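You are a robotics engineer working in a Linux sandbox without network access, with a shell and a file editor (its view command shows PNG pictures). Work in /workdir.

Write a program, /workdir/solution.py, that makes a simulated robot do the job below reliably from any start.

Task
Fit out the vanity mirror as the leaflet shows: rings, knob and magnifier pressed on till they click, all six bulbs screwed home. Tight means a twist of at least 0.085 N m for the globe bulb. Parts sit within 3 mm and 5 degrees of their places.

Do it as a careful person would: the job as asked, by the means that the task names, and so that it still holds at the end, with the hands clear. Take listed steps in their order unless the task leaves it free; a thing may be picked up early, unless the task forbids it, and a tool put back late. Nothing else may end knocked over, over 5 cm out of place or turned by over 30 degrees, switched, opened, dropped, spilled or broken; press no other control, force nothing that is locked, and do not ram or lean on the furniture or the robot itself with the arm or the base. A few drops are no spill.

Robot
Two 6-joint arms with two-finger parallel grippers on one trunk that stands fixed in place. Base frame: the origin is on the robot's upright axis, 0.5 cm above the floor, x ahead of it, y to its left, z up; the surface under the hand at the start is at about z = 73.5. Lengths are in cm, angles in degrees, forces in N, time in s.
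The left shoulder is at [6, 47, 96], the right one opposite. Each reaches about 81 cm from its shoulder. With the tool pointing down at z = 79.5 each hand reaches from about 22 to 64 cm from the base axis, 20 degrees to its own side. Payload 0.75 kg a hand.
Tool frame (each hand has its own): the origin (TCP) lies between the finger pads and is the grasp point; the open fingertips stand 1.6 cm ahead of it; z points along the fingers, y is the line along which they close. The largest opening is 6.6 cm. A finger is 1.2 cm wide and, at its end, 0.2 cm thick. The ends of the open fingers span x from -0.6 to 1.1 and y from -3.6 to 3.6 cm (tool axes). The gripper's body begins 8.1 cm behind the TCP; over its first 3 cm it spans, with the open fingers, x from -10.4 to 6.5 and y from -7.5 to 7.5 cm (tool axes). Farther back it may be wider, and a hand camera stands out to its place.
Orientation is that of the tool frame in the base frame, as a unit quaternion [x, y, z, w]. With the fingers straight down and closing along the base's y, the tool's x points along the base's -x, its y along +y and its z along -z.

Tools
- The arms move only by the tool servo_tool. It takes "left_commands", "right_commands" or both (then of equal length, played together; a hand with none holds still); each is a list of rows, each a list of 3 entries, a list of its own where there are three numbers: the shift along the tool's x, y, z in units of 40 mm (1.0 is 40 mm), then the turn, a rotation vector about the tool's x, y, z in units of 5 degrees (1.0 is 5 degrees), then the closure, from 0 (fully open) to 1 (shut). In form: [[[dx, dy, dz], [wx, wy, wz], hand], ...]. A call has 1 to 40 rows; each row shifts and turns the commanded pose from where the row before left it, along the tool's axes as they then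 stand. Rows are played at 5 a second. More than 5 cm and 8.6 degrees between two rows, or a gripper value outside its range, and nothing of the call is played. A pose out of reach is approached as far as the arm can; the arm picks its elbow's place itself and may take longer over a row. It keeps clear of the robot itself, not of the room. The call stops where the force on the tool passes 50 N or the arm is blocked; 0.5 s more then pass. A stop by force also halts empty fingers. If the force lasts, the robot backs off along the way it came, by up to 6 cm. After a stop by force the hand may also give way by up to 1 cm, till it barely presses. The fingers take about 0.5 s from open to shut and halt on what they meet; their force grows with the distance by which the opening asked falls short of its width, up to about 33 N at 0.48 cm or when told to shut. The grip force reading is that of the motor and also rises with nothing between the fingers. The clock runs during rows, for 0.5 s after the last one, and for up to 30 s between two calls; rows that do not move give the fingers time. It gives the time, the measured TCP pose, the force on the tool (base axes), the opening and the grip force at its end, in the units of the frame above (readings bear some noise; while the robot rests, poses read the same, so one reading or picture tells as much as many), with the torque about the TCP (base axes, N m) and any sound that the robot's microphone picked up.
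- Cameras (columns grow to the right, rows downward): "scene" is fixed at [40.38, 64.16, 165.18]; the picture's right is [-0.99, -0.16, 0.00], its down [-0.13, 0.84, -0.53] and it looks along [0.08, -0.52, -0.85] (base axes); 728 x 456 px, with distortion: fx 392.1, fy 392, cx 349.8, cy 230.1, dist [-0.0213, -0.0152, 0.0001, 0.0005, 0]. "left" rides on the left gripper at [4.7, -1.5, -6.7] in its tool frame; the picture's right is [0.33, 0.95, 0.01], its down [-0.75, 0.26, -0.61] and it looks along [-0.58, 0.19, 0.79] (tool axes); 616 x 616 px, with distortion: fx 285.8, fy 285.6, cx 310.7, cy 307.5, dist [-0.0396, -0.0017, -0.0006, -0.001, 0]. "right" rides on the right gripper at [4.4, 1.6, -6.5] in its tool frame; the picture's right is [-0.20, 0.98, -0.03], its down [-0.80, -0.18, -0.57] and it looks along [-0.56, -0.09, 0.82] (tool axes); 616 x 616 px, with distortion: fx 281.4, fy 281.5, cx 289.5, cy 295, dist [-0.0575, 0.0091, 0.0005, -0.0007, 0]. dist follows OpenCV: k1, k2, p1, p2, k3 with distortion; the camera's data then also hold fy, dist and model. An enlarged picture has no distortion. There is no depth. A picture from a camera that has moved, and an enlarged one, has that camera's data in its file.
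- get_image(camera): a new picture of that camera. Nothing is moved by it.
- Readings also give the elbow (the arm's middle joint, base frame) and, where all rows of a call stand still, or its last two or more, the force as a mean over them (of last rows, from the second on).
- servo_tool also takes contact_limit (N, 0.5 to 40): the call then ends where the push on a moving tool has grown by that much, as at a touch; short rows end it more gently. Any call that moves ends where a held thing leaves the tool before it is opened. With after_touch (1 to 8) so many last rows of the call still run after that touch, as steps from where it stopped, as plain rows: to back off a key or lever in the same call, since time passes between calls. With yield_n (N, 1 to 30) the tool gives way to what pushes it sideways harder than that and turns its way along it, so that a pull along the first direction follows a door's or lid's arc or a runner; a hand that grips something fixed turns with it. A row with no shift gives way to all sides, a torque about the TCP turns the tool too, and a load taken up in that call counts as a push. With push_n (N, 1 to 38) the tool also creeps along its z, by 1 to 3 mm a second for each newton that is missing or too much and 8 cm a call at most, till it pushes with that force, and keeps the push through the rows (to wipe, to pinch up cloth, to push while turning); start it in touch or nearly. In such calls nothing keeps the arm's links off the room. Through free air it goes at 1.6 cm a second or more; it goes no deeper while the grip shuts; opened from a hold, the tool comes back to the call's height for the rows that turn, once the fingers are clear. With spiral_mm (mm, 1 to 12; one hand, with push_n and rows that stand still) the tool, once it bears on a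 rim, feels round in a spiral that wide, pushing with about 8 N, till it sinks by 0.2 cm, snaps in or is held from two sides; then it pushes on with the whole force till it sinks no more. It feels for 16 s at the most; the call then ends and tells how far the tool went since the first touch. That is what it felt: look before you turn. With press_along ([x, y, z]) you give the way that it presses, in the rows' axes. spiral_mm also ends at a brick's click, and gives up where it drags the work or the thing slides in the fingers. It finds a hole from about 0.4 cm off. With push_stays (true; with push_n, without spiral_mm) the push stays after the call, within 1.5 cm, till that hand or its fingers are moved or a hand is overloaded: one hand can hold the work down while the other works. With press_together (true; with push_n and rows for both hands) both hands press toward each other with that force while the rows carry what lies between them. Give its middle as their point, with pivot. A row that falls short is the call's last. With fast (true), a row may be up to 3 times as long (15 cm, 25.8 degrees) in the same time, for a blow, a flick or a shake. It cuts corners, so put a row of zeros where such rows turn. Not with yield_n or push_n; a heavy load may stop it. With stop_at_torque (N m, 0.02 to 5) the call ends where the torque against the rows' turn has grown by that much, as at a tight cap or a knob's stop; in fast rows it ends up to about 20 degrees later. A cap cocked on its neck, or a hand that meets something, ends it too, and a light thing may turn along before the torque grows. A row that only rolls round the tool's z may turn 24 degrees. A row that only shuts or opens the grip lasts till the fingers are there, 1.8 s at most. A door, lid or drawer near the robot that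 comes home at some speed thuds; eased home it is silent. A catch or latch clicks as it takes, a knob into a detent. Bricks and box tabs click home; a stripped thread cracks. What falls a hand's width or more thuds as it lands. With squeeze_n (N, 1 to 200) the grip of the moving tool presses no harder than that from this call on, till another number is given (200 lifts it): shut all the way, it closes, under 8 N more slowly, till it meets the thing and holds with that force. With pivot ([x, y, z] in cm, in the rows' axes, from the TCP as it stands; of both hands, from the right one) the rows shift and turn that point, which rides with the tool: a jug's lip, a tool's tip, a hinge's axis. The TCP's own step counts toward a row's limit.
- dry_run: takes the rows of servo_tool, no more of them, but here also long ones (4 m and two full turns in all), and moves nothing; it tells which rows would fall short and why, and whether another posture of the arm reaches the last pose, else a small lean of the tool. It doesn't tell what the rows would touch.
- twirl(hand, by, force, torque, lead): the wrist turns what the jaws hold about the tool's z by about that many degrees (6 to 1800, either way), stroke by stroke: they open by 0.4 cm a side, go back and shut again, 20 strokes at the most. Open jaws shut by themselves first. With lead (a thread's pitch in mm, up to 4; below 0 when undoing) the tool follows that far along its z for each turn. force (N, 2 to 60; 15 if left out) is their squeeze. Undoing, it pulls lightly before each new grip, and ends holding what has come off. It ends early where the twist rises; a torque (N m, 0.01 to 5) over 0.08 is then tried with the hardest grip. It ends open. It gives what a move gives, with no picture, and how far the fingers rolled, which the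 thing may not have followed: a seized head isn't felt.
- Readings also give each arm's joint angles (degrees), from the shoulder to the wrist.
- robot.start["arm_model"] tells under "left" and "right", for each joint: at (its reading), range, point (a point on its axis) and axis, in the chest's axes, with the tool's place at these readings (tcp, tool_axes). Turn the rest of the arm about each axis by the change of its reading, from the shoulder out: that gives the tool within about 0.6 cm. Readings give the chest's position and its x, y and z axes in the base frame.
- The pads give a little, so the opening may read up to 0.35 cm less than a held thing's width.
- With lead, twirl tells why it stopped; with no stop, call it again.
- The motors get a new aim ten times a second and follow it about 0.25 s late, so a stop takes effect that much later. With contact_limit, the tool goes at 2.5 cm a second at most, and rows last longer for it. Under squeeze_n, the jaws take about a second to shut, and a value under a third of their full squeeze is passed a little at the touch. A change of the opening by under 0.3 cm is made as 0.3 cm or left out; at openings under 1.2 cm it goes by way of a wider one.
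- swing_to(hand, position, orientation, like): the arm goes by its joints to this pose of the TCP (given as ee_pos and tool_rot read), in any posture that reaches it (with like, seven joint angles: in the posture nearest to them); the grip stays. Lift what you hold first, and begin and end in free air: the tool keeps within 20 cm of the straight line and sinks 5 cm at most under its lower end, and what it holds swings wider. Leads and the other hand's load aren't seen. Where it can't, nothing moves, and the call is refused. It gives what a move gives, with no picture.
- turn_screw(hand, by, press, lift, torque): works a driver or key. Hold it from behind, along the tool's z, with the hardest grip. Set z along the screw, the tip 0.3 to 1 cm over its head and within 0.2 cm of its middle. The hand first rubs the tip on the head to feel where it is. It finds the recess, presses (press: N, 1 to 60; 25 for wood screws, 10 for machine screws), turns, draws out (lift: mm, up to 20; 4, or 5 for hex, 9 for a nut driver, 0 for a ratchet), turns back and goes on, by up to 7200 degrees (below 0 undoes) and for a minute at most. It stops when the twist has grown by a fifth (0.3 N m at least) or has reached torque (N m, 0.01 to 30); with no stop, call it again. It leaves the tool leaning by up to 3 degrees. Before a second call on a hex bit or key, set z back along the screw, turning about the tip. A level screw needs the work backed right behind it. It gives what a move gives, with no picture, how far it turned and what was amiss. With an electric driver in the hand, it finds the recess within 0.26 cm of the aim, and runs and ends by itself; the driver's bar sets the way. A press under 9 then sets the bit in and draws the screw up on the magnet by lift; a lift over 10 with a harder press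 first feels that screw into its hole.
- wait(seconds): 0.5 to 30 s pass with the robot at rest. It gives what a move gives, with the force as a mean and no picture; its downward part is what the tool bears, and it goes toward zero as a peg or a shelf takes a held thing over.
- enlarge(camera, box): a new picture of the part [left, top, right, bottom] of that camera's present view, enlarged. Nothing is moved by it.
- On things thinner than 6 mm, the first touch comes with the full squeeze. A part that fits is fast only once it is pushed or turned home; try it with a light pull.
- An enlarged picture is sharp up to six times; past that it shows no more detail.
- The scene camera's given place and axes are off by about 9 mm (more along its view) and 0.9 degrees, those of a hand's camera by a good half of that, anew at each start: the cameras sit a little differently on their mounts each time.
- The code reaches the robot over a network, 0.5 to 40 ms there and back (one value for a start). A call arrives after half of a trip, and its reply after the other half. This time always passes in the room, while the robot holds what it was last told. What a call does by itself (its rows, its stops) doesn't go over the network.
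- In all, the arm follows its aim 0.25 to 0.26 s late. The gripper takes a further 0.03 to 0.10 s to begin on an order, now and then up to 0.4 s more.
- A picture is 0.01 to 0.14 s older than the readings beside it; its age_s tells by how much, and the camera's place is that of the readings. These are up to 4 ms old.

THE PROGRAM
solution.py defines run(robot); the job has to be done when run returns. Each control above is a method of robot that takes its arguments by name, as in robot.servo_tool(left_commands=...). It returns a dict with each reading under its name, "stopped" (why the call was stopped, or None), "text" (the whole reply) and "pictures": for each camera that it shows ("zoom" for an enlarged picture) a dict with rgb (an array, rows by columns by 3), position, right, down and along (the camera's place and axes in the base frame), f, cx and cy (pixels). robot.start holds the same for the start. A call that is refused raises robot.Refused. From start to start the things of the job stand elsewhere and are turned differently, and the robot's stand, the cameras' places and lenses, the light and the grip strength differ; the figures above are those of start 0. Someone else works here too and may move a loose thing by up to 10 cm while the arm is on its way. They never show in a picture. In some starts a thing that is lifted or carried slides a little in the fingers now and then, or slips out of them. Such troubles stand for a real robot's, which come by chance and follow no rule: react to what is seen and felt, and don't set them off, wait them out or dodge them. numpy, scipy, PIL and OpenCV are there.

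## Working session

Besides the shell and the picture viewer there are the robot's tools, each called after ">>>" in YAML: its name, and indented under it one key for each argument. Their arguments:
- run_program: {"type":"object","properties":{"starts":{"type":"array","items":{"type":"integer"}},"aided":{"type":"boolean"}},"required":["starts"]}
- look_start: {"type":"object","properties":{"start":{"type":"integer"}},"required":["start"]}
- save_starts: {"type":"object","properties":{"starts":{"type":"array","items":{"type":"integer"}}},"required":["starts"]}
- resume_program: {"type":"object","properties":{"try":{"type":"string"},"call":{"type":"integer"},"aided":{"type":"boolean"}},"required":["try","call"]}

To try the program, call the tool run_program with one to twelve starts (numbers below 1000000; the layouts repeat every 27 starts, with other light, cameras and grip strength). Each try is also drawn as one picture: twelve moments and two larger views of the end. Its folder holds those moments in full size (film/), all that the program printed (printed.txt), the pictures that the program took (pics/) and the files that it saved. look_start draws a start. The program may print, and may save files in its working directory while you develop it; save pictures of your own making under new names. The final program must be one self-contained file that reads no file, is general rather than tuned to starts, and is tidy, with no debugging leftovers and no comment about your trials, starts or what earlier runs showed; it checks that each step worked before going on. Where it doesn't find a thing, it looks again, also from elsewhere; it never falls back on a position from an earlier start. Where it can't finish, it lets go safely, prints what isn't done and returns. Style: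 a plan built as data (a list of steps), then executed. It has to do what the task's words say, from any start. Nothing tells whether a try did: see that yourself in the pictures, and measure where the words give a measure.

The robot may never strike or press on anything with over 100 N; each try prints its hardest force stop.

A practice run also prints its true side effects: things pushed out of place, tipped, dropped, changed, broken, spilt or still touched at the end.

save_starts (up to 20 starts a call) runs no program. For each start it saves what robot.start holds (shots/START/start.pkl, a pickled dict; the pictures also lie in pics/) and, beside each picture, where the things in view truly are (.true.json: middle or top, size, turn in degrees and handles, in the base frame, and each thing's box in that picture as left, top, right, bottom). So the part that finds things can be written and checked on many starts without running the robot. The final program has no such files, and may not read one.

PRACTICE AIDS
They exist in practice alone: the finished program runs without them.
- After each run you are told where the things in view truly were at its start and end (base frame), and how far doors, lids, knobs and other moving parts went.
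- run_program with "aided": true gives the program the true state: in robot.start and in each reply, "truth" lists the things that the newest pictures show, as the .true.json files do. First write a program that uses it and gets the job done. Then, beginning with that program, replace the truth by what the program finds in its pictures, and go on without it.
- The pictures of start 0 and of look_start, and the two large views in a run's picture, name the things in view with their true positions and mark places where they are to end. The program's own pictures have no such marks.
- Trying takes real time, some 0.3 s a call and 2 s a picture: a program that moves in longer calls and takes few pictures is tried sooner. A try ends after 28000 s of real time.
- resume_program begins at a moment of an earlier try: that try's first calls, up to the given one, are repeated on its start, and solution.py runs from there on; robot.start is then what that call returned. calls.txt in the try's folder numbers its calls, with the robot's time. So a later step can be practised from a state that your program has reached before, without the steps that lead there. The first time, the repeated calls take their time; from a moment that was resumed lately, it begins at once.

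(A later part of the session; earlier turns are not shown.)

```bash
cd /workdir && cat src/g_*.py
```

```text
# ---------------------------------------------------------------- the bench

PLATFORM = np.transpose(combinations((-20.0, 19.5), (-62.0, 62.0), (83.5,)))
RACK_TOP = np.transpose(combinations((-6.3, 6.3), (-9.8, 9.8), (2.1,)))
# The leaflet's frame lies in the middle of its front foot; it leans back along x.
LEAFLET_LAYERS = [np.transpose(combinations((0.365 * (top - 2.0) - 0.8, 21.0), (-22.0, 22.0), (top,)))
                  for top in np.arange(2.0, 29.0, 2.0)]
SWEEP = ([FOLDED + WAIST * waist for waist in (0.0, 30.0, 60.0)]
         + [STRETCHED + WAIST * waist for waist in (60.0, 45.0, 30.0, 15.0, 0.0)])


@dataclass(eq=False)
class Part:
    kind: Kind
    pose: Pose

    def solids(self):
        if self.kind is not BULB:
            return [self.pose(self.kind.body)]
        return [self.pose.p + circle(radius, height, 24) for radius, height in ((2.0, 0.9), (1.75, 1.5), (1.3, 2.0))]

    def base(self, girth=1.0):
        return [self.pose(points * [girth, girth, 1.0]) for points in (NECK, THREAD) if self.kind is BULB]

    def outside(self):
        return [self.pose(self.kind.body)] + self.base()


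@dataclass(eq=False)
class Step:
    """One part to be fitted: `placed` once it is on its peg or socket, `done` once it is fast."""
    kind: Kind
    seat: np.ndarray
    placed: bool = False
    done: bool = False


def cells_of(points, cell=CELL):
    return np.round((np.asarray(points)[..., :2] - CHART_CORNER) / cell).astype(np.int32)


def paint(chart, points, value, cell=CELL):
    """Fills the convex outline of these points in a chart."""
    cv2.fillConvexPoly(chart, cv2.convexHull(cells_of(points, cell)[:, ::-1].copy()), float(value))


def disc(radius):
    return cv2.getStructuringElement(cv2.MORPH_ELLIPSE, (2 * round(radius) + 1,) * 2)


class Terrain:
    """The height of everything on the table, widened by each of some margins."""

    FINE, MARGINS, PRICES = CELL / 2.0, (0.25, 0.75, 1.25, 2.0), (np.inf, 6.0, 2.0, 0.7)

    def __init__(self, table, solids):
        heights = np.full(2 * np.array(CHART_SIZE), table, np.float32)
        for points in sorted(solids, key=lambda points: points[:, 2].max()):
            paint(heights, points, points[:, 2].max(), self.FINE)
        self.layers = np.dstack([cv2.dilate(heights, disc(margin / self.FINE)) for margin in self.MARGINS])

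    def gaps(self, points):
        """How far each point is above each layer."""
        cells = np.clip(cells_of(points, self.FINE), 0, np.array(self.layers.shape[:2]) - 1)
        return points[..., 2:] - self.layers[cells[..., 0], cells[..., 1]]

    def cramp(self, tools, opening):
        """A price for how near the gripper comes to things at each tool pose; infinite if it would touch."""
        near = np.any(self.gaps(tools(finger_points(opening))) < 0.0, axis=-2)
        near |= np.any(self.gaps(tools(GRIPPER_BODY)) < self.MARGINS, axis=-2)
        return np.where(near, self.PRICES, 0.0).max(-1)

    def hazard(self, way):
        """A price for how near to things a body passes, given its points at each stage of its way."""
        return np.sum(np.maximum(1.5 - self.gaps(way).min(1), 0.0) @ [10.0, 3.0, 1.0, 0.5])


class Bench:
    """The two arms and what they have seen of the table."""

    def __init__(self, robot):
        self.calibration = Calibration()
        self.arms = [Arm(robot, hand, self.calibration) for hand in SIDE]
        self.plan, self.loose = [], []
        self.rack = self.leaflet = self.on_table = None

    @property
    def mirror(self):
        return self.calibration.mirror()

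    @property
    def table(self):
        return self.mirror.p[2] - PLATE_HEIGHT

    @property
    def clicked(self):
        return any(arm.clicked for arm in self.arms)

    def mounted(self, plan=None):
        return [Part(step.kind, self.mirror @ upright(step.seat + Z * self.height_of(step)))
                for step in plan or self.plan if step.placed]

    @staticmethod
    def height_of(step):
        return SCREWED_HOME if step.kind is BULB and step.done else step.kind.resting

    def terrain(self, without=None, plan=None, loose=None):
        """The terrain as it is, or with another plan or other loose parts. Of the part `without`, which is to
        be gripped, only the core of a bulb's base counts."""
        things = [self.mirror(SOCKET_BODY + socket) for socket in SOCKETS]
        things += [self.mirror(peg + circle(0.5, PEG_HEIGHT)) for peg in (THIN_PEG, THICK_PEG)]
        for part in (self.loose if loose is None else loose) + self.mounted(plan):
            things += part.base(0.6) if part is without else part.base() + part.solids()
        things += [self.rack(RACK_TOP)] if self.rack else []
        things += [self.leaflet(layer) for layer in LEAFLET_LAYERS] if self.leaflet else []
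        return Terrain(self.table, [PLATFORM, self.mirror(PLATE_TOP)] + [points + Z * 0.2 for points in things])

    def supports(self):
        """A chart of the heights on which a part can lie."""
        heights = np.full(CHART_SIZE, self.table)
        for points in ([self.rack(RACK_TOP)] if self.rack else []) + [self.mirror(PLATE_TOP)]:
            paint(heights, points, points[0, 2])
        return heights

    # ------------------------------------------------------------ following the mirror

    def mirror_contours(self, view, pose):
        contours = plate_contours(view, pose)
        placed = [step for step in self.plan if step.placed]
        for socket in SOCKETS:
            if not any(step.seat is socket for step in placed):
                contours += outline(view, pose, SOCKET_BODY + socket, BLUE)
        for step in placed:
            if step.kind is not BULB:
                contours += outline(view, pose, step.kind.body + step.seat, BLUE)
        return contours

    def hide(self, view, held=None):
        """Places a view and marks in it what stands in front of the mirror."""
        view.place()
        for part in self.loose + self.mounted():
            if part.kind is BULB:
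                view.cover(part.pose(GLOBE), 4)
                view.cover(part.pose(np.r_[NECK, THREAD]) if part in self.loose else part.pose(NECK))
        if held is not None:
            for points in held.outside():
                view.cover(points, 6)

    def follow_mirror(self, view, held=None):
        """Fits the mirror to a view, searching ever more widely, and learns from it. Tells whether it was found."""
        self.hide(view, held)
        expected, shape = self.mirror, self.mirror_contours
        doubt = self.calibration.expectation(view.arm.hand, view.q)
        deviation = math.sqrt(doubt[0, 0] + doubt[1, 1])
        loose = 9.0 * doubt + spread(1.0, 1.0, 0.0, 0.0, 0.0, 4.0)
        start = best_shift(view, shape, expected, [X, Y], np.clip(3.0 * deviation, 0.3, 2.5))
        fit = fit_pose(view, shape, expected, 9.0 * doubt, (8, 6, 4, 3, 2, 2), start)
        if fit.support < 0.75:
            starts = [best_shift(view, shape, expected @ upright(np.zeros(3), yaw), [X, Y], 2.0, 3.0) for yaw in (0, -3, 3)]
            fits = [fit_pose(view, shape, expected, loose, (18, 14, 10, 8, 6, 4, 3, 2, 2), start) for start in starts]
            fit = max([fit] + fits, key=lambda other: other.support * (other.matches > 80) + 0.1 * (other is fit))
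        if fit.support < 0.6:
            fit = search_mirror(view, shape, expected.p[2], loose)
            fit.support *= fit.matches > 220
        if fit.support < 0.6 or fit.matches < 25:
            return False
        miss = expected.step_to(fit.pose)
        self.calibration.loosen_mirror(2.0 * max(norm(miss[:2]) - 3.0 * deviation, 0.0),
                                       2.0 * max(abs(miss[5]) - 3.0 * math.sqrt(doubt[5, 5]), 0.0))
        self.calibration.learn(view.arm.hand, view.q, fit)
        view.place()
        return True

    def faces_mirror(self, view):
        return look_up(view, self.mirror(box_points((-13.0, 13.0), (-11.0, 11.0), (0.0, 0.0))), 55.0)[1].mean() > 0.5

    def blindness(self, arm, tools):
        """A price for how few of the mirror's corners and sockets the camera faces at each of these tool poses."""
        cameras = tools @ arm.mount
        rays = (self.mirror(np.r_[PLATE_TOP, GLASS_CORNERS, SOCKETS]) - cameras.p[..., None, :]) @ cameras.R
        return 2.0 * ramp(np.sum(np.abs(rays[..., :2]).max(-1) < 0.9 * rays[..., 2], axis=-1), 8.0, 1.0)

    # ------------------------------------------------------------ looking over the table

    def sweep(self, arm):
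        views = []
        for posture in SWEEP:
            arm.swing(posture)
            views.append(arm.look())
        arm.swing(HOME)
        return views

    def get_to_know(self):
        """Finds the mirror, calibrates each arm on it and takes stock of the table."""
        views = []
        for arm in self.arms:
            arm.jump(HOME)
        for arm in self.arms:
            own = self.sweep(arm)
            if arm.find_mount(own) < 0.5:
                raise Trouble(f"the {arm.hand} camera does not show its fingers")
            for view in own:
                view.place()
            arm.palette = Palette(own)
            views += own
        self.find_mirror(views)
        for arm in self.arms:
            for back, height, lean, roll in ((14.0, 13.0, 0.0, 50.0), (14.0, 13.0, 0.0, -50.0), (8.0, 12.0, 30.0, 0.0)):
                toward = outward(arm.hand, self.mirror.p)
                pose = leaning(upright(self.mirror.p, toward)([-back, 0.0, height]), toward, lean, roll)
                if np.isfinite(arm.strain(pose)):
                    arm.swing(arm.joints(pose))
                    self.follow_mirror(arm.look())
            arm.swing(HOME)
        self.take_stock(views)

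    def find_mirror(self, views):
        height, fits = USUAL_TABLE + PLATE_HEIGHT, []
        for view in views:
            view.place()
            fits.append(search_mirror(view, self.mirror_contours, height, spread([1.5] * 3, [4.0] * 3)))
        merits = [fit.matches * (fit.support > 0.7) for fit in fits]
        if max(merits) < 180:
            raise Trouble("the mirror is nowhere to be seen")
        best = fits[np.argmax(merits)].pose
        self.calibration.place_mirror(upright([*best.p[:2], height], heading(best.R[:, 0])), [3.0, 3.0, 0.8, 6.0])
        for k in np.argsort(merits)[::-1]:
            if merits[k] >= 180:
                self.follow_mirror(views[k])

    def survey(self):
        """Looks over the whole table again, starting with both arms at home."""
        self.loose, views = [], [view for arm in self.arms for view in self.sweep(arm)]
        self.calibration.loosen_mirror(0.3, 1.0)
        for view in views:
            if self.faces_mirror(view):
                self.follow_mirror(view)
        self.take_stock(views)

    def take_stock(self, views):
        """Finds the table's outline, the leaflet, the rack and the parts that are still loose."""
        self.loose = []
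        for view in views:
            self.hide(view)
        for arm in self.arms:
            frame = self.mirror(np.concatenate([segment([x, -12.5, 0.0], [x, 12.5, 0.0], 20) for x in (-14.2, 14.2)]))
            whites = colours_at([view for view in views if view.arm is arm], frame)
            arm.palette.white = np.median(whites, axis=0) if len(whites) > 10 else arm.palette.white
        self.rack, green = self.find_rack(views), chart_of(views, self.table, greenish) > 0.3
        _, labels, stats, _ = cv2.connectedComponentsWithStats(cv2.morphologyEx(np.uint8(green), cv2.MORPH_OPEN, disc(2)))
        large = 1 + np.flatnonzero(stats[1:, cv2.CC_STAT_AREA] > 600)
        self.on_table = np.zeros(CHART_SIZE, np.uint8)
        paint(self.on_table, np.r_[CHART[np.isin(labels, large)], self.mirror(PLATE_TOP)[:, :2]], 1)
        self.leaflet = self.find_leaflet(views)
        searched = cv2.dilate(self.on_table, disc(2))
        for points in [self.mirror(seat + circle(2.0, 0.0)) for seat in SOCKETS] + [p.solids()[0] for p in self.mounted()]:
            paint(searched, points, 0)
        for view in views:
            self.hide(view)
            if self.leaflet:
                view.cover(self.leaflet(np.r_[LEAFLET_LAYERS[0] * [1, 1, 0] + X, LEAFLET_LAYERS[-1][:2]]))
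        self.find_parts(views, searched > 0)

    def find_rack(self, views):
        place, match = best_place(chart_of(views, self.table + 2.1, golden), RACK_PATCHES, range(0, 180, 2), self.table)
        return place if match > 0.5 else None

    def find_leaflet(self, views):
        for view in views:
            for points in [self.mirror(np.r_[PLATE_TOP, PLATE_TOP - Z * PLATE_HEIGHT])]:
                view.cover(points, 5)
        chart = -chart_of(views, self.table, greenish) * cv2.erode(self.on_table, disc(3))
        place, match = best_place(chart, LEAFLET_PATCHES, range(-40, 41, 2), self.table)
        return place if match > 0.3 else None

    def find_parts(self, views, searched):
        """Takes the likeliest place of any kind of part that is still wanted, again and again."""
        wanted = {kind: count - sum(part.kind is kind for part in self.mounted()) for kind, count in PARTS}
        supports = self.supports()
        evidence = {kind: evidence_of(kind, views, supports, searched) * np.where(supports > self.table, 0.8, 1.0)
                    for kind in wanted if wanted[kind]}
        self.evidence = evidence  # DEV
        while any(wanted.values()):
            kind = max((kind for kind in wanted if wanted[kind]), key=lambda kind: evidence[kind].max())
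            cell = np.unravel_index(evidence[kind].argmax(), CHART_SIZE)
            if evidence[kind][cell] < 0.35:
                break
            pose = upright(np.r_[CHART[cell], supports[cell] + kind.lying])
            if evidence[kind][cell] * distinctness(kind, nearest_views(views, pose.p), pose) < kind.distinctness:
                paint(evidence[kind], pose(circle(1.5, 0.0)), 0.0)
                continue
            self.loose.append(Part(kind, self.lie_of_bulb(views, pose.p) if kind is BULB else pose))
            self.loose[-1].ev = evidence[kind][cell]  # DEV
            wanted[kind] -= 1
            for other, chart in evidence.items():
                paint(chart, pose(circle(0.85 * (kind.radius + other.radius), 0.0)), 0.0)

    def support_under(self, points):
        cells = np.clip(cells_of(points), 0, np.array(CHART_SIZE) - 1)
        return self.supports()[cells[..., 0], cells[..., 1]]

    def lie_of_bulb(self, views, position, before=None):
        """The pose of a bulb whose globe is about here, by where the nearest views show its base."""
        views = nearest_views(views, position)
        if before is None:
            position = globe_centre(views, globe_centre(views, position))
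        floor = self.support_under(position)
        if self.table < floor < self.mirror.p[2] and position[2] - floor > 2.55:
            return upright(position)
        poses = bulb_at(position, *combinations(range(0, 360, 8), (30.0, 54.0, LYING_TILT, 102.0)))
        threads = poses(THREAD[::6])
        scores = -0.1 * ramp(np.abs((threads[..., 2] - self.support_under(threads)).min(1) - 0.3), 0.5, 1.2)
        if before is not None:
            scores += 0.25 * (poses.R[:, :, 2] @ before.R[:, 2] > 0.97)
        for view in views:
            centre = fit_pose(view, globe_contours, upright(position), spread([0.3] * 3, [0.1] * 3), (5, 3, 2)).pose.p
            scores += base_scores(view, poses.shifted(centre - position)) / len(views)
        return poses[scores.argmax()]
```

```bash
cd /workdir && cat src/h_*.py
```

```text
# ---------------------------------------------------------------- choosing holds and routes

LEANS, YAWS = (0, 10, 20, 30, 38, 45, 52), np.arange(0.0, 360.0, 15.0)
TIP_CORNERS = np.array([[-0.095, 0.0, TIP_AHEAD], [0.945, 0.0, TIP_AHEAD]])
ON_THE_GLASS = np.transpose(combinations((-3.5, 0.0, 3.5), (-1.5, 3.0, 7.5), (0.0,)))
RELAY_PRICE, DETOUR_PRICE = 6.0, 40.0


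@dataclass
class Move:
    """An arm takes a part by `hold`, its tool pose in the part's frame, to a seat or to the pose `relay`."""
    cost: float
    arm: Arm
    part: Part
    hold: Pose
    relay: Pose = None


@dataclass
class Nudge:
    """An arm's fingertips go along `way` and push a bulb's base round, so that it comes to lie at `pose`."""
    cost: float
    arm: Arm
    part: Part
    way: Pose
    pose: Pose


def anchored(rotations, own_point, position):
    """The tool poses with these rotations that have a point of their own at this position."""
    return Pose(rotations, position - (rotations @ own_point[..., None])[..., 0])


def hovering(tools):
    return tools.shifted(1.5 * Z - 3.5 * tools.R[..., 2])


def lean_of(tools):
    return np.degrees(np.arccos(np.clip(-tools.R[..., 2, 2], -1.0, 1.0)))


def holds_on(kind, pose, stretch=0.0):
    """The tool poses that grip a part which lies like this, in the part's frame. With `stretch` they take it
    that much nearer to the fingertips and may lean more."""
    leans = LEANS + (59,) * (stretch > 0.0)
    if kind is BULB:
        rotations = leaning(pose.p, *combinations(YAWS, leans, range(0, 360, 20))).R
        holds = pose.inverse() @ anchored(rotations, np.array([0.35, 0.0, 0.3 + stretch]), pose.p)
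        return holds[np.abs(holds.R[:, 2, 1]) < 0.7]
    towards, leans = combinations(YAWS, (-30, -15) + leans)
    holds = anchored(leaning(pose.p, towards, leans).R, [0.42, 0.0, 1.2] + 0.004 * leans[:, None] * X, np.zeros(3))
    return holds.shifted(Z * ((0.2 + 0.3 * stretch) * kind.height - holds(TIP_CORNERS)[..., 2:].min(1)))


def efforts(arm, tools, opening, terrain):
    """How awkward it is to come down to each of these tool poses; infinite where it can't be done."""
    leans = lean_of(tools)
    costs = np.where(leans < 66.0, arm.strain(tools) + (leans / 35.0) ** 2 + 6.0 * ramp(leans, 45.0, 66.0) ** 2, np.inf)
    for more in (lambda poses: 0.3 * arm.strain(poses.shifted(6.0 * Z)), lambda poses: terrain.cramp(poses, opening),
                 lambda poses: 0.5 * terrain.cramp(hovering(poses), FULL_OPENING)):
        usable = np.isfinite(costs)
        costs[usable] += more(tools[usable])
    return costs


def some_usable(holds, costs, count):
    """The cheapest of the holds, and others spread evenly over all that are usable."""
    order = np.argsort(costs)[:np.isfinite(costs).sum()]
    chosen = order[np.unique((np.linspace(0.0, 0.999, count) ** 2 * len(order)).astype(int))] if len(order) else order
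    return holds[chosen], costs[chosen]


class Router:
    """Finds the easiest way to bring a part to a step's seat: straight, or by laying it down once between."""

    def __init__(self, bench, step):
        self.bench, self.kind, self.terrain = bench, step.kind, bench.terrain()
        self.seats = upright(bench.mirror(step.seat) + Z * step.kind.resting, YAWS)

    def seating(self, arm, holds, slack=0.0):
        """The effort of seating the part by each hold, for each yaw. A bulb's base has to face the camera."""
        base = -holds.R[:, 2]
        fitting = (base[:, 0] > 0.55 - slack) & (np.abs(base[:, 1]) < 0.35 + slack) | (self.kind is not BULB)
        costs, tools = np.full((len(base), len(YAWS)), np.inf), self.seats @ holds[fitting][:, None]
        costs[fitting] = efforts(arm, tools, self.kind.opening, self.terrain) + self.bench.blindness(arm, tools.shifted(3.0 * Z))
        return costs

    def lying_at(self, place):
        position, yaws = place + Z * self.kind.lying, YAWS[::2]
        return bulb_at(position, yaws, LYING_TILT) if self.kind is BULB else upright(position, yaws)

    def free_places(self):
        bench = self.bench
        bare = (self.terrain.layers[::2, ::2, 0] < bench.table + 0.1) & (bench.on_table > 0)
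        free = cv2.erode(np.uint8(bare), disc(6.5 / CELL))[::6, ::6] > 0
        places = [place for place in chart_points(bench.table)[::6, ::6][free]
                  if 25.0 < min(radius(hand, place) for hand in SIDE) < 58.0]
        return places[::len(places) // 24 + 1] + [place for place in bench.mirror(ON_THE_GLASS)
                                                  if all(norm(flat(part.pose.p - place)) > 9.0 for part in bench.loose)]

    def picks_of(self, part, loose=None):
        """For each arm that can take the part, its usable holds and their efforts."""
        terrain, picks = self.bench.terrain(without=part, loose=loose), []
        for arm in self.bench.arms:
            for stretch in (0.0, 0.65):
                holds = holds_on(self.kind, part.pose, stretch)
                costs = efforts(arm, part.pose @ holds, self.kind.opening, terrain) + 5.0 * stretch
                if np.isfinite(costs).any():
                    picks.append((arm, part, holds[np.isfinite(costs)], costs[np.isfinite(costs)]))
                    break
        return picks

    def best_move(self):
        parts, moves = [part for part in self.bench.loose if part.kind is self.kind], []
        picks = [pick for part in parts for pick in self.picks_of(part)]
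        for arm, part, holds, costs in picks:
            costs = costs + self.seating(arm, holds).min(1)
            moves.append(Move(costs.min(), arm, part, holds[costs.argmin()]))
        if picks and min(move.cost for move in moves) > RELAY_PRICE + 3.0:
            onward = self.onward()
            for arm, part, holds, costs in sorted(picks, key=lambda pick: pick[3].min())[:4]:
                moves += self.relays(arm, part, *some_usable(holds, costs, 100), onward)
        if self.kind is BULB and not any(np.isfinite(move.cost) for move in moves):
            moves = [nudge for part in parts for nudge in self.nudges(part)]
        if not any(np.isfinite(move.cost) for move in moves):
            raise Trouble(f"no {self.kind.name} lies where it can be taken")
        return min(moves, key=lambda move: move.cost)

    def nudges(self, part):
        """The ways to turn a bulb on the spot so that it can be gripped."""
        others, nudges = [other for other in self.bench.loose if other is not part], []
        terrain, base = self.bench.terrain(loose=others), heading(-part.pose.R[:, 2])
        rotations = leaning(np.zeros(3), *combinations(YAWS, LEANS + (59, 65), (0, 90, 180, 270))).R
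        for angle in (-90.0, -65.0, -50.0, -35.0, 35.0, 50.0, 65.0, 90.0):
            turned = Part(BULB, Pose(spin(Z, angle) @ part.pose.R, part.pose.p))
            picking = min((pick[3].min() for pick in self.picks_of(turned, others + [turned])), default=np.inf)
            picking += terrain.hazard(turned.pose(THREAD)[None] + Z * 1.5)
            tips = upright(part.pose.p, base + np.sign(angle) * np.linspace(-34.0, abs(angle) - 14.0, 6))([3.8, 0.0, -1.2])
            ways = anchored(rotations[:, None], TIP_CORNERS.mean(0), tips)
            ways = Pose(np.broadcast_to(ways.R, ways.p.shape + (3,)), ways.p)
            for arm in self.bench.arms:
                costs = efforts(arm, ways[:, 0], 0.0, self.terrain) + efforts(arm, ways, 0.0, terrain).max(1)
                nudges.append(Nudge(picking + costs.min(), arm, part, ways[costs.argmin()], turned.pose))
        return nudges

    def onward(self):
        """For each free place, the ways in which the part can lie there and the effort from there to its seat."""
        holds, onward = holds_on(self.kind, self.lying_at(np.zeros(3))[0]), []
        usable = [(arm, *some_usable(holds, self.seating(arm, holds).min(1), 120)) for arm in self.bench.arms]
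        if not any(len(seating) for _, _, seating in usable):
            raise Trouble(f"the {self.kind.name}'s place is out of reach")
        for place in self.free_places():
            poses = self.lying_at(place)
            costs = np.full(len(poses.p), DETOUR_PRICE + 0.3 * norm(place - self.seats.p[0]))
            for arm, own, seating in usable:
                picking = efforts(arm, poses[:, None] @ own, self.kind.opening, self.terrain)
                costs = np.minimum(costs, np.min(picking + seating, axis=1, initial=np.inf))
            onward.append((poses, costs))
        return onward

    def relays(self, arm, part, holds, picking, onward):
        moves = []
        for poses, rest in onward:
            costs = picking + efforts(arm, poses[:, None] @ holds, self.kind.opening, self.terrain) + rest[:, None]
            lie, hold = np.unravel_index(costs.argmin(), costs.shape)
            moves.append(Move(costs.min() + RELAY_PRICE, arm, part, holds[hold], poses[lie]))
        return moves

    def resting_place(self, arm):
        """The pose in which the arm can lay down most easily what it carries."""
        lies = [self.lying_at(place) for place in self.free_places()]
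        hold = arm.load.pose.inverse()
        spins = upright(np.zeros(3), YAWS[::2])
        poses = [poses[:, None] @ spins for poses in lies]
        costs = np.array([efforts(arm, pose @ hold, self.kind.opening, self.terrain) for pose in poses])
        if not np.isfinite(costs).any():
            raise Trouble(f"there is no room to lay the {self.kind.name} down")
        place, *lie = np.unravel_index(costs.argmin(), costs.shape)
        return poses[place][tuple(lie)]
```

```bash
cd /workdir && cat src/i_*.py src/j_*.py
```

```text
# ---------------------------------------------------------------- fitting the parts

PRESSING_OPENINGS = {KNOB: 1.2, MAGNIFIER: 2.0, RING: 2.6}
GLOBE_ON_AXIS, SINKING = np.array([0.12, 0.0, 0.1]), THREAD_PITCH / 360.0
RUNNING_SQUEEZE, TIGHTENING_SQUEEZE, TWIST_WANTED = 4.5, 12, 0.17


class Fitter(Bench):
    """The moves by which parts are brought to the mirror and made fast."""

    # ------------------------------------------------------------ getting about

    def travel(self, arm, goal):
        """Brings the tool down to a pose, by the shortest of some ways that clears everything."""
        body = [finger_points(arm.opening), GRIPPER_BODY] + (arm.load.outside() if arm.load else [])
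        body, terrain, ways = np.concatenate(body), self.terrain(), []
        for level in (8.0, 12.0, 17.0, 23.0):
            start, end = (arm.raised(pose, max(self.table + level - pose.p[2], 0.0)) for pose in (arm.pose, goal))
            first, last = arm.joints(start), arm.joints(end)
            for stops in ([first, last], [first, HOME + WAIST * first[0], HOME + WAIST * last[0], last]):
                path = [q for ends in zip(stops, stops[1:]) for q in arm.arc(*ends)]
                hazard = terrain.hazard(np.array([self.calibration.tool(arm.hand, q)(body) for q in path]))
                ways.append((hazard + 0.02 * (len(path) + level), start, path))
        _, start, path = min(ways, key=lambda way: way[0])
        if norm(start.p - arm.pose.p) > 0.3:
            arm.glide(start, 2.5)
        arm.move(path + path[-1:])
        arm.jump(arm.command)
        arm.glide(goal, 2.0)

    def go_home(self, arm):
        if not arm.at_home:
            self.travel(arm, self.calibration.tool(arm.hand, HOME))

    def make_way_for(self, arm):
        self.go_home(next(other for other in self.arms if other is not arm))

    def come_over(self, arm, goal):
        """Comes to well above a pose on the mirror, and looks at the mirror from where the camera overlooks it."""
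        back = -unit(flat(goal.R[:, 2])) * min(10.0 * math.tan(math.radians(max(lean_of(goal) - 15.0, 0.0))), 7.0)
        lookouts = [arm.raised(goal.shifted(share * back), 5.0) for share in (1.0, 0.5, 0.0)]
        self.make_way_for(arm)
        self.travel(arm, min(lookouts, key=lambda pose: np.isinf(arm.strain(pose)) or pose.p[2] < lookouts[-1].p[2] - 0.5))
        self.sight_mirror(arm)
        if norm(flat(arm.pose.p - goal.p)) > 1.0:
            arm.glide(arm.raised(goal, 4.0), 2.5)

    def sight_mirror(self, arm):
        """Looks at the mirror from where the arm stands and measures what it carries."""
        view = arm.look()
        found = self.follow_mirror(view, arm.carried())
        if arm.load:
            self.measure_load(arm, view)
        if not found and self.blindness(arm, arm.pose) < 1.0:
            raise Trouble("the mirror is not where it was")
        return view

    # ------------------------------------------------------------ picking up and laying down

    def locate(self, arm, part):
        """The pose of a loose part, seen from just above it."""
        view, kind = arm.look(), part.kind
        if self.faces_mirror(view):
            self.follow_mirror(view)
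        view.place()
        shape = globe_contours if kind is BULB else kind.contours
        start = best_shift(view, shape, best_shift(view, shape, part.pose, [X, Y], 2.0), [X, Y], 0.4)
        fit = fit_pose(view, shape, start, spread(0.4, 0.4, 0.3, [0.3] * 3), (8, 6, 4, 3, 2))
        if fit.support < 0.45 or contrast(view, shape, fit.pose, np.zeros((1, 3)))[0] < kind.distinctness + 0.05:
            raise Trouble(f"the {kind.name} is no longer where it was")
        if kind is not BULB:
            return upright(fit.pose.p)
        pose = self.lie_of_bulb([view], fit.pose.p, part.pose)
        return fit_pose(view, bulb_contours, pose, spread([0.1] * 3, [5.0] * 3), (10, 8, 6, 4, 3)).pose

    def approach(self, arm, part, tool):
        """Hovers over a tool pose at a loose part and looks. Tells whether the part lies about as expected."""
        before = part.pose
        self.make_way_for(arm)
        arm.grip(FULL_OPENING)
        self.travel(arm, hovering(tool))
        part.pose = self.locate(arm, part)
        return norm(part.pose.p - before.p) < 0.7 and angle_between(part.pose.R[:, 2], before.R[:, 2]) < 9.0

    def nudge(self, move):
        arm, part, before = move.arm, move.part, move.part.pose
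        if self.approach(arm, part, move.way[0]):
            way = move.way.shifted(part.pose.p - before.p)
            arm.grip(0.0, 5)
            arm.follow(arm.line(way[0], 1.0), free=False)
            arm.follow([arm.joints(way[k]) for k in np.repeat(range(1, len(way.p)), 3)], free=False)
            arm.rise(5.0)
            part.pose = Pose(move.pose.R, part.pose.p)

    def pick(self, move):
        """Lifts the part and tells whether it did; it doesn't if the part lies too differently for this hold."""
        arm, part, kind = move.arm, move.part, move.part.kind
        before, grasp = part.pose, part.pose @ move.hold
        if not self.approach(arm, part, grasp):
            return False
        arm.grip(kind.opening)
        arm.follow(arm.line(grasp.shifted(part.pose.p - before.p), 1.0), free=False)
        arm.grip(0.0, kind.squeeze)
        if not kind.fills(arm.opening):
            arm.grip(kind.opening)
            raise Trouble(f"the fingers missed the {kind.name}")
        self.loose.remove(part)
        held = arm.pose.inverse() @ part.pose
        arm.load = Part(kind, Pose(held.R, held.p * [1.0, 0.0, 1.0]))
        arm.rise(6.0)
        self.measure_load(arm, arm.look())
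        return True

    def measure_load(self, arm, view):
        """Finds how the part sits in the fingers; it may have slid."""
        kind, expected, tool = arm.load.kind, arm.carried().pose, arm.pose
        if not kind.fills(arm.opening):
            arm.load = None
            raise Trouble(f"the {kind.name} has left the fingers")
        view.place()
        axes = np.kron(np.eye(2), tool.R)
        doubt = axes @ spread(0.15, 0.08, 0.15, [4.0] * 3 if kind is BULB else [0.7, 2.5, 0.7]) @ axes.T
        fit = fit_pose(view, kind.contours, expected, doubt, (8, 5, 3, 2, 2))
        if fit.support < 0.7:
            start = best_shift(view, kind.contours, expected, [tool.R[:, 0], tool.R[:, 2]], 1.0)
            wider = fit_pose(view, kind.contours, expected, 9.0 * doubt, (12, 8, 5, 3, 2, 2), start)
            fit = wider if wider.support > fit.support + 0.1 else fit
        if fit.support > 0.5:
            arm.load.pose = tool.inverse() @ fit.pose

    def lay_down(self, arm, pose):
        kind, goal = arm.load.kind, pose @ arm.load.pose.inverse()
        self.travel(arm, arm.raised(goal, 4.0))
        view = arm.look()
        if self.faces_mirror(view):
            self.follow_mirror(view, arm.carried())
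        self.measure_load(arm, view)
        rotation = turn_between(goal.R @ arm.load.pose.R[:, 2], pose.R[:, 2]) @ goal.R
        place = np.r_[pose.p[:2], self.support_under(pose.p) + kind.lying]
        arm.follow(arm.line(anchored(rotation, arm.load.pose.p, place - 0.15 * Z), 1.0), free=False)
        self.loose.append(Part(kind, Pose(pose.R, np.r_[arm.carried().pose.p[:2], place[2]])))
        self.release(arm, kind)

    def release(self, arm, kind):
        arm.grip(kind.opening)
        arm.load = None
        arm.follow(arm.line(hovering(arm.pose), 1.5), free=False)
        self.calibration.loosen_mirror(0.1, 0.3)

    # ------------------------------------------------------------ putting on

    def put_on(self, arm, step):
        """Slides the carried part onto its peg or socket and lets go."""
        kind, router, hold = step.kind, Router(self, step), arm.load.pose.inverse()
        costs = router.seating(arm, hold[None], slack=0.15)[0]
        if not np.isfinite(costs).any():
            raise Trouble(f"the {kind.name} sits badly in the fingers")
        planned = (router.seats[costs.argmin()] @ hold).R
        for listener in self.arms:
            listener.clicked = False

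        def over(height):
            rotation = turn_between(planned @ arm.load.pose.R[:, 2], Z) @ planned
            return anchored(rotation, arm.load.pose.p, self.mirror(step.seat) + Z * height)

        def offset():
            return arm.carried().pose.p - self.mirror(step.seat)

        for _ in range(4):
            self.come_over(arm, over(kind.entering + 2.0))
            arm.glide(over(kind.entering + 2.0))
            self.sight_mirror(arm)
            arm.follow(arm.line(over(kind.entering - 0.5), 1.0), free=False)
            if offset()[2] < kind.entering - 0.28:
                arm.follow(arm.line(over(kind.resting - 0.2), 0.5), free=False)
            if kind is not BULB and offset()[2] > kind.resting + 0.25:
                arm.feel_round()
                self.calibration.loosen_mirror(0.1, 0.3)
            self.calibration.loosen_mirror(0.05, 0.15)
            if offset()[2] < kind.resting + 0.5:
                self.sight_mirror(arm)
            if offset()[2] < kind.resting + 0.35 and norm(offset()[:2]) < 0.4:
                step.placed = True
                self.release(arm, kind)
                step.done = kind is not BULB and self.clicked
                return
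            arm.follow(arm.line(arm.raised(arm.pose, kind.entering + 4.5 - offset()[2]), 1.5), free=False)
        raise Trouble(f"the {kind.name} does not go on")

    def bring(self, step):
        """Brings a part to the step's seat, laying it down between if one hold doesn't get it there."""
        for _ in range(10):
            move = Router(self, step).best_move()
            if isinstance(move, Nudge):
                self.nudge(move)
            elif self.pick(move):
                if move.relay is None:
                    return self.put_on(move.arm, step)
                self.lay_down(move.arm, move.relay)
        raise Trouble(f"no {step.kind.name} could be brought to its place")

    # ------------------------------------------------------------ making fast

    def press(self, step):
        """Presses a part down with the fingertips, harder and harder, till it clicks."""
        opening, rise = PRESSING_OPENINGS[step.kind], Z * (step.kind.resting + step.kind.height)
        towards, leans = combinations(YAWS, LEANS)
        tips = TIP_CORNERS[1] - 0.52 * X * (leans[:, None] == 0.0)
        tools, terrain = anchored(leaning(rise, towards, leans).R, tips, self.mirror(step.seat) + rise), self.terrain()
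        costs = np.array([efforts(arm, tools.shifted(0.8 * Z), opening, terrain) + arm.at_home
                          + self.blindness(arm, tools.shifted(3.0 * Z)) for arm in self.arms])
        if not np.isfinite(costs).any():
            raise Trouble(f"the {step.kind.name} is out of reach")
        which, k = np.unravel_index(costs.argmin(), costs.shape)
        arm = self.arms[which]

        def over(height):
            return anchored(tools.R[k], tips[k], self.mirror(step.seat) + rise + Z * height)

        self.come_over(arm, over(2.0))
        arm.grip(opening)
        path = arm.line(over(-0.15), 1.0)
        arm.follow(path + path[-1:] * 2, free=False)
        touching, unloaded = arm.command, arm.force
        for force in range(6, 40, 4):
            if self.clicked or arm.stopped:
                break
            lacking = np.clip(force * Z - (arm.force - unloaded), -6.0, 6.0)
            arm.send([arm.command + arm.bear_down(arm.pose(tips[k]), -lacking)] * 4)
        arm.send([0.5 * (touching + arm.command), touching])
        step.done = self.clicked
        arm.follow(arm.line(arm.raised(arm.pose, 3.0), 1.5), free=False)
        self.calibration.loosen_mirror(0.15, 0.5)
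        if not step.done:
            raise Trouble(f"the {step.kind.name} did not click")

    def screwing_pose(self, step):
        """The arm and tool rotation for turning a bulb, and how far the tool can roll to each side."""
        others = [other for other in self.plan if other is not step]
        terrain, rolls, choices = self.terrain(plan=others), np.arange(-168.0, 169.0, 6.0), []
        globe, middle = self.mirror(step.seat) + Z * SCREWED_HOME, len(rolls) // 2
        for arm in self.arms:
            towards, leans = combinations(outward(arm.hand, globe) + np.arange(-45, 46, 15), (0, 8, *range(15, 51, 5)))
            tools = anchored(leaning(globe, towards[:, None], leans[:, None], rolls).R, GLOBE_ON_AXIS, globe)
            costs = efforts(arm, tools, BULB.opening, terrain)
            costs[(np.abs(tools.R[..., 2, 1]) > 0.27) | (costs > costs[:, middle, None] + 3.5)] = np.inf
            for rotation, lean, usable, cost in zip(tools.R[:, middle], leans, np.isfinite(costs), costs[:, middle]):
                reach = [np.argmin(np.r_[side, False]) - 1 for side in (usable[middle::-1], usable[middle:])]
                span = rolls[middle - reach[0]], rolls[middle + reach[1]]
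                if usable[middle] and span[1] - span[0] >= 30.0:
                    cost += 150.0 / ((span[1] - span[0]) * math.cos(math.radians(lean))) + arm.at_home
                    choices.append((cost, arm, rotation, span))
        if not choices:
            raise Trouble("the bulb is out of reach")
        return min(choices, key=lambda choice: choice[0])[1:]

    def bulb_height(self, arm, step, expected):
        view = self.sight_mirror(arm)
        globe = upright(self.mirror(step.seat) + Z * expected)
        start = best_shift(view, globe_contours, globe, [Z, np.zeros(3)], 0.8, 1.5)
        fit = fit_pose(view, globe_contours, start, spread(0.04, 0.04, 0.3, [0.1] * 3), (5, 3, 2, 2))
        if fit.support < 0.4:
            raise Trouble("the bulb is not in its socket")
        return fit.pose.p[2] - self.mirror.p[2]

    def screw(self, step):
        """Runs a bulb down with a light grip, looking between rounds how far it has sunk, and ends when it
        sinks no more and has taken the wanted twist."""
        arm, rotation, (low, high) = self.screwing_pose(step)
        upright_share, squeeze = -rotation[2, 2], RUNNING_SQUEEZE
        spare = 120.0 + 220.0 * norm(flat(rotation[:, 2]))

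        def at(height):
            return anchored(rotation, GLOBE_ON_AXIS, self.mirror(step.seat) + Z * height)

        self.come_over(arm, at(BULB.resting + 2.0))
        arm.grip(FULL_OPENING)
        arm.glide(hovering(at(BULB.resting)))
        height = self.bulb_height(arm, step, BULB.resting)
        for _ in range(9):
            left = max(height - SCREWED_HOME, 0.0) / SINKING
            ending = left < 140.0
            angle = left + spare if ending else min(left - 50.0, 660.0)
            span = (max(low, -30.0), min(high - 6.0, 24.0)) if ending else (low, high)
            arm.grip(BULB.opening)
            arm.follow(arm.line(at(height - 0.5 * min(angle, left) * SINKING), 1.0), free=False)
            angle = upright_share * self.turn_bulb(arm, angle / upright_share, span, squeeze)
            twist = upright_share * self.tighten(arm, TWIST_WANTED / upright_share) if ending else 0.0
            sinking = min(angle, left) * SINKING
            arm.grip(BULB.opening)
            arm.roll([(BULB.opening, SIDE[arm.hand] * (arm.joints(at(height)) - arm.q)[5])], squeeze)
            arm.follow(arm.line(hovering(at(BULB.resting)), 1.5), free=False)
            arm.jump(arm.command)
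            arm.grip(FULL_OPENING)
            self.calibration.loosen_mirror(0.15, 0.6)
            before, height = height, self.bulb_height(arm, step, height - sinking)
            held_back = angle * SINKING - (before - height)
            step.done = held_back > 0.045 and height < SCREWED_HOME + 0.15 and twist >= 0.75 * TWIST_WANTED
            if step.done:
                return
            squeeze += 2.5 * (not ending and held_back > 0.6 * sinking)
        raise Trouble("the bulb does not get tight")

    @staticmethod
    def turn_bulb(arm, roll, span, squeeze):
        """Rolls the shut fingers by this much, in strokes that stay within the span. Tells how far it got."""
        count = math.ceil(roll / (span[1] - span[0]))
        stroke = roll / count
        for done, back in enumerate([np.clip(-0.5 * stroke, span[0], span[1] - stroke)] + [-stroke] * (count - 1)):
            if not arm.roll([(BULB.opening, back), (0.0, stroke)], squeeze):
                return done * stroke
            if arm.opening < 1.5 * GLOBE_RADIUS:
                raise Trouble("the fingers missed the bulb")
        return roll

    @staticmethod
    def tighten(arm, wanted):
        """Rolls on a little at a time with a firm grip, and tells the greatest torque that it met."""
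        torque = 0.0
        for _ in range(5):
            arm.roll([(0.0, 2.0)], TIGHTENING_SQUEEZE)
            torque = max(torque, -arm.torque @ arm.pose.R[:, 2])
            if torque >= wanted:
                break
        return torque

    # ------------------------------------------------------------ the plan

    def recover(self):
        """Lays down what is still carried, takes the hands clear and looks over the table again."""
        self.let_go()
        self.survey()

    def let_go(self):
        for arm in sorted(self.arms, key=lambda arm: arm.at_home):
            if arm.load and arm.load.kind.fills(arm.opening):
                self.lay_down(arm, Router(self, Step(arm.load.kind, np.zeros(3))).resting_place(arm))
            arm.load = None
            arm.grip(arm.opening + 1.6)
            self.go_home(arm)
            arm.grip(FULL_OPENING)

    def make_plan(self):
        """The leaflet's steps in their order; of the sockets, those farthest from the bulbs' arm come first."""
        bulbs = [part.pose.p for part in self.loose if part.kind is BULB]
        hand = min(SIDE, key=lambda side: sum(radius(side, place) for place in bulbs))
        sockets = sorted(SOCKETS, key=lambda socket: -radius(hand, self.mirror(socket)))
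        return ([Step(KNOB, THIN_PEG), Step(MAGNIFIER, THICK_PEG)]
                + [Step(RING, socket) for socket in sockets] + [Step(BULB, socket) for socket in sockets])

    def carry_out(self, step):
        if not step.placed:
            self.bring(step)
        if not step.done:
            (self.screw if step.kind is BULB else self.press)(step)


def attempt(action, robot):
    """Runs an action and tells whether it worked."""
    try:
        action()
        return True
    except (Trouble, robot.Refused) as trouble:
        print(f"Setback: {trouble}")
        return False


def run(robot):
    fitter = Fitter(robot)
    if not any(attempt(fitter.get_to_know, robot) for _ in range(2)):
        print("Not done: nothing was fitted.")
        return
    fitter.plan = fitter.make_plan()
    for step in fitter.plan:
        if any(other.seat is step.seat and not other.done for other in fitter.plan[:fitter.plan.index(step)]):
            continue
        for _ in range(4):
            if attempt(lambda: fitter.carry_out(step), robot):
                break
            attempt(fitter.recover, robot)
    attempt(fitter.let_go, robot)
    undone = [step.kind.name for step in fitter.plan if not step.done]
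    print(f"Not done: {', '.join(undone)}." if undone else "The mirror is fitted out.")
```

```bash
cd /workdir && cat src/f_*.py
```

```text
# ---------------------------------------------------------------- searching the table

CELL, CHART_CORNER, CHART_SIZE = 0.5, np.array([10.0, -75.0]), (190, 300)
CHART = CHART_CORNER + CELL * np.stack(np.indices(CHART_SIZE), -1)
USUAL_TABLE = 74.0

# Rectangles (left, near, right, far, weight) in a thing's own frame; each is laid over those before it.
MIRROR_PATCHES = [(-18.0, -16.5, 18.0, 16.5, -1.0), (-15.0, -13.5, 15.0, 13.5, 1.0), (-8.3, -6.4, 8.3, 12.2, -0.3)]
RACK_PATCHES = [(-8.0, -11.5, 8.0, 11.5, -1.0), (-6.2, -9.7, 6.2, 9.7, 1.0)]
LEAFLET_PATCHES = [(-4.0, -25.0, 2.0, 25.0, -1.0), (0.0, -21.0, 4.0, 21.0, 1.0)]


def chart_points(height):
    return np.dstack([CHART, np.broadcast_to(height, CHART_SIZE)])


def look_up(view, points, farthest=75.0):
    """The colours at these points, and whether the view shows them from near enough."""
    uv = view.project(points)
    near = (view.depth(points) > 1.0) & (np.linalg.norm(points - view.pose.p, axis=-1) < farthest)
    return view.sample(uv), view.shows(uv) & near


def colours_at(views, points):
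    sights = [look_up(view, points, 55.0) for view in views]
    return np.concatenate([colours[shown] for colours, shown in sights])


class Palette:
    """How one camera shows the green table and the mirror's white frame."""

    def __init__(self, views):
        colours = colours_at(views, chart_points(USUAL_TABLE))
        colours = colours[colours[:, 1] > 40.0]
        greenness = colours[:, 1] / (colours[:, 0] + 1.0)
        self.table = np.median(colours[greenness > np.percentile(greenness, 70)], axis=0)
        self.white = self.table * [2.2, 1.8, 2.0]

    def tones(self, colours):
        """How green these colours are, the table being 1, and how much yellower and lighter than white."""
        red, green, blue = np.moveaxis(np.log((colours + 8.0) / (self.white + 8.0)), -1, 0)
        table = np.log((self.table + 8.0) / (self.white + 8.0))
        return (green - red) / max(table[1] - table[0], 0.08), red - blue, green


def greenish(green, yellow, light):
    return ramp(green, 0.35, 0.65) * ramp(light, -1.7, -1.4)


def whitish(green, yellow, light):
    return ramp(green, 0.65, 0.4) * ramp(yellow, 0.45, 0.3) * ramp(light, -0.5, -0.25)


def golden(green, yellow, light):
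    return ramp(green, 0.0, -0.4) * ramp(yellow, 0.15, 0.3)


def gleaming(green, yellow, light):
    return np.maximum(golden(green, yellow, light), ramp(green, 0.65, 0.4) * ramp(light, -0.3, -0.1))


def black(green, yellow, light):
    return ramp(green, 0.9, 0.6) * ramp(yellow, 0.45, 0.3) * ramp(light, -0.55, -0.85)


def shaded(green, yellow, light):
    return ramp(light, -0.25, -0.5)


def glassy(green, yellow, light):
    return ramp(green, 0.65, 0.4) * ramp(yellow, 0.5, 0.35)


def chart_of(views, height, likeness):
    """A plan of the level at this height: 1 where the views show the likeness, -1 where they don't."""
    total, count = np.zeros(CHART_SIZE), np.zeros(CHART_SIZE)
    for view in views:
        colours, shown = look_up(view, chart_points(height))
        total += shown * (2.0 * likeness(*view.arm.palette.tones(colours)) - 1.0)
        count += shown
    return total / np.maximum(count, 1.0)


def best_place(chart, patches, yaws, height):
    """The upright pose at which the patches match the chart best, and how well, up to 1."""
    half = int(np.linalg.norm(np.abs(patches[0][:4]).reshape(2, 2).max(0)) / CELL) + 2
    offsets = CELL * (np.stack(np.indices((2 * half + 1,) * 2), -1) - half)
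    best = (None, -1.0)
    for yaw in yaws:
        local, kernel = offsets @ turn(Z * yaw)[:2, :2], np.zeros(offsets.shape[:2])
        for *corners, weight in patches:
            kernel[np.all((local >= corners[:2]) & (local <= corners[2:]), axis=-1)] = weight
        match = cv2.filter2D(chart, -1, kernel / np.abs(kernel).sum(), borderType=cv2.BORDER_CONSTANT)
        if match.max() > best[1]:
            best = (upright([*CHART.reshape(-1, 2)[match.argmax()], height], yaw), match.max())
    return best


def search_mirror(view, shape, height, covariance):
    """The best fit of the mirror anywhere in the view."""
    place, _ = best_place(chart_of([view], height, whitish), MIRROR_PATCHES, range(0, 360, 6), height)
    starts = [place @ upright(np.zeros(3), yaw) for yaw in (0.0, 90.0, 180.0, 270.0)]
    fits = [fit_pose(view, shape, start, covariance, (24, 18, 14, 10, 8, 6, 4, 3, 2, 2)) for start in starts]
    return max(fits, key=lambda fit: fit.support)


# ---------------------------------------------------------------- kinds of parts

RAYS = circle(1.0, 0.0, 12)


def disc_probes(kind, places, eye):
    """For an upright round part at each place: pairs of points just inside and just outside its outline,
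    and a point on its near wall."""
    beyond = (places - eye)[:, :2] @ RAYS[:, :2].T > 0.0
    return (places[:, None] + (kind.radius - 0.45) * RAYS + Z * kind.height,
            places[:, None] + (kind.radius + 0.6) * RAYS + Z * kind.height * beyond[..., None],
            places + kind.radius * units((eye - places) * [1, 1, 0]) + Z * kind.height / 2.0)


def ring_probes(kind, places, eye):
    return *disc_probes(kind, places, eye)[:2], places + Z * kind.height


def wall_probes(kind, places, eye):
    """Points on the near wall, each paired with one on the top and one beyond the wall's mirror image."""
    rays = (spin(Z, np.linspace(-65.0, 65.0, 7)) @ units((eye - places) * [1, 1, 0]).T).transpose(2, 0, 1)
    wall, top = places[:, None] + kind.radius * rays + Z * kind.height / 2.0, places + Z * kind.height
    return np.tile(wall, (1, 2, 1)), np.hstack([top[:, None] + (kind.radius - 0.9) * rays, wall - 2.2 * Z + 0.5 * rays]), top


def globe_probes(kind, places, eye):
    across = np.cross(places - eye, X)
    rays = RAYS[:, :2] @ units(np.stack([across, np.cross(places - eye, across)], 1))
    return places[:, None] + (kind.radius - 0.6) * rays, places[:, None] + (kind.radius + 0.6) * rays, places


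@dataclass(frozen=True, eq=False)
class Kind:
    """`lying`, `entering` and `resting` are the heights of the part's frame: over the table, and over the
    mirror as it meets its peg or socket and when it has slid on."""
    name: str
    radius: float
    height: float
    body: np.ndarray
    contours: object
    probes: object
    likenesses: tuple
    distinctness: float
    lying: float
    entering: float
    resting: float
    squeeze: float

    @property
    def opening(self):
        return min(2.0 * self.radius + 1.2, FULL_OPENING)

    def fills(self, opening):
        return -0.65 < opening - 2.0 * self.radius < 0.2


MAGNIFIER = Kind("magnifier", 2.7, 1.5, MAGNIFIER_BODY, magnifier_contours, wall_probes, (black, glassy), 0.11,
                 0.0, 1.0, 0.1, 200)
KNOB = Kind("knob", 1.3, 1.8, KNOB_BODY, knob_contours, disc_probes, (black, black), 0.33, 0.0, 1.0, 0.1, 200)
RING = Kind("ring", 1.9, 1.3, RING_BODY, ring_contours, ring_probes, (gleaming, shaded), 0.33, 0.0, 1.6, 0.1, 200)
BULB = Kind("bulb", GLOBE_RADIUS, 2.0, GLOBE, bulb_contours, globe_probes, (whitish, whitish), 0.33, 2.0, 6.1, 5.45, 14)
PARTS = ((MAGNIFIER, 1), (KNOB, 1), (RING, len(SOCKETS)), (BULB, len(SOCKETS)))
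LYING_TILT, SCREWED_HOME, THREAD_PITCH = 78.0, 4.58, 0.282


def evidence_of(kind, views, support, searched):
    """For each searched cell of the chart, how much the views look as if such a part lay there."""
    places = chart_points(support + kind.lying)[searched]
    total, count = np.zeros(CHART_SIZE), np.full(CHART_SIZE, 0.15)
    for view in views:
        inner, outer, mark = kind.probes(kind, places, view.pose.p)
        (inside, shown), tones = look_up(view, inner, 65.0), view.arm.palette.tones
        likeness = kind.likenesses[0](*tones(inside)) * shown
        likeness *= 0.4 + 0.6 * kind.likenesses[1](*tones(look_up(view, mark)[0]))[:, None]
        likely, score = likeness.mean(1) > 0.2, np.zeros(len(places))
        edge = np.tanh(np.linalg.norm(inside[likely] - look_up(view, outer[likely])[0], axis=-1) / 30.0)
        score[likely] = np.sum(likeness[likely] * edge, axis=1) / shown[likely].sum(1)
        scores, weights = np.zeros(CHART_SIZE), np.zeros(CHART_SIZE)
        scores[searched] = score
        weights[searched] = ramp(shown.mean(1), 0.7, 1.0) * (35.0 / np.linalg.norm(places - view.pose.p, axis=1)) ** 2
        total += weights * 0.5 * (scores + cv2.dilate(scores, np.ones((3, 3))))
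        count += weights
    return total / count


def nearest_views(views, position):
    views = [view for view in views if look_up(view, position + circle(2.5, 0.0, 12))[1].mean() > 0.8]
    return sorted(views, key=lambda view: norm(view.pose.p - position))[:5]


def distinctness(kind, views, pose):
    """How clearly the views show the outline of such a part near this pose."""
    shape = globe_contours if kind is BULB else kind.contours
    return sum(contrast(view, shape, best_shift(view, shape, pose, [X, Y], 0.7, 1.0), np.zeros((1, 3)), 1.5)[0]
               for view in views) / max(len(views), 1)


def bulb_at(position, top_heading, tilt):
    rotation = spin(Z, top_heading) @ spin(Y, tilt)
    return Pose(rotation, position + np.zeros(rotation.shape[:-1]))


def base_scores(view, poses):
    """How well the view shows a bulb's base at each of these poses: by its edges, and by the table it hides."""
    axis = poses(segment(-2.3 * Z, -4.0 * Z, 6))
    colours, shown = look_up(view, axis)
    green = np.mean(shown * greenish(*view.arm.palette.tones(colours)), axis=1)
    gap = max(1.5, 0.12 * view.pixels_per_cm(poses.p[0]))
    edges = [contrast(view, base_contours, poses[k], np.zeros((1, 3)), gap)[0] for k in range(len(poses.p))]
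    return np.array(edges) - 0.3 * green


def globe_centre(views, position):
    """Where the views' lines of sight to the globe near this position meet."""
    weights, sums = np.eye(3) * 0.01, position * 0.01
    for view in views:
        start = best_shift(view, globe_contours, upright(position), view.pose.R.T[:2], 1.4, 1.5)
        fit = fit_pose(view, globe_contours, start, spread([0.8] * 3, [0.1] * 3), (3, 2, 2))
        ray = unit(fit.pose.p - view.pose.p)
        weight = (np.eye(3) - 0.9 * np.outer(ray, ray)) * fit.support ** 4
        weights, sums = weights + weight, sums + weight @ fit.pose.p
    return np.linalg.solve(weights, sums)
```

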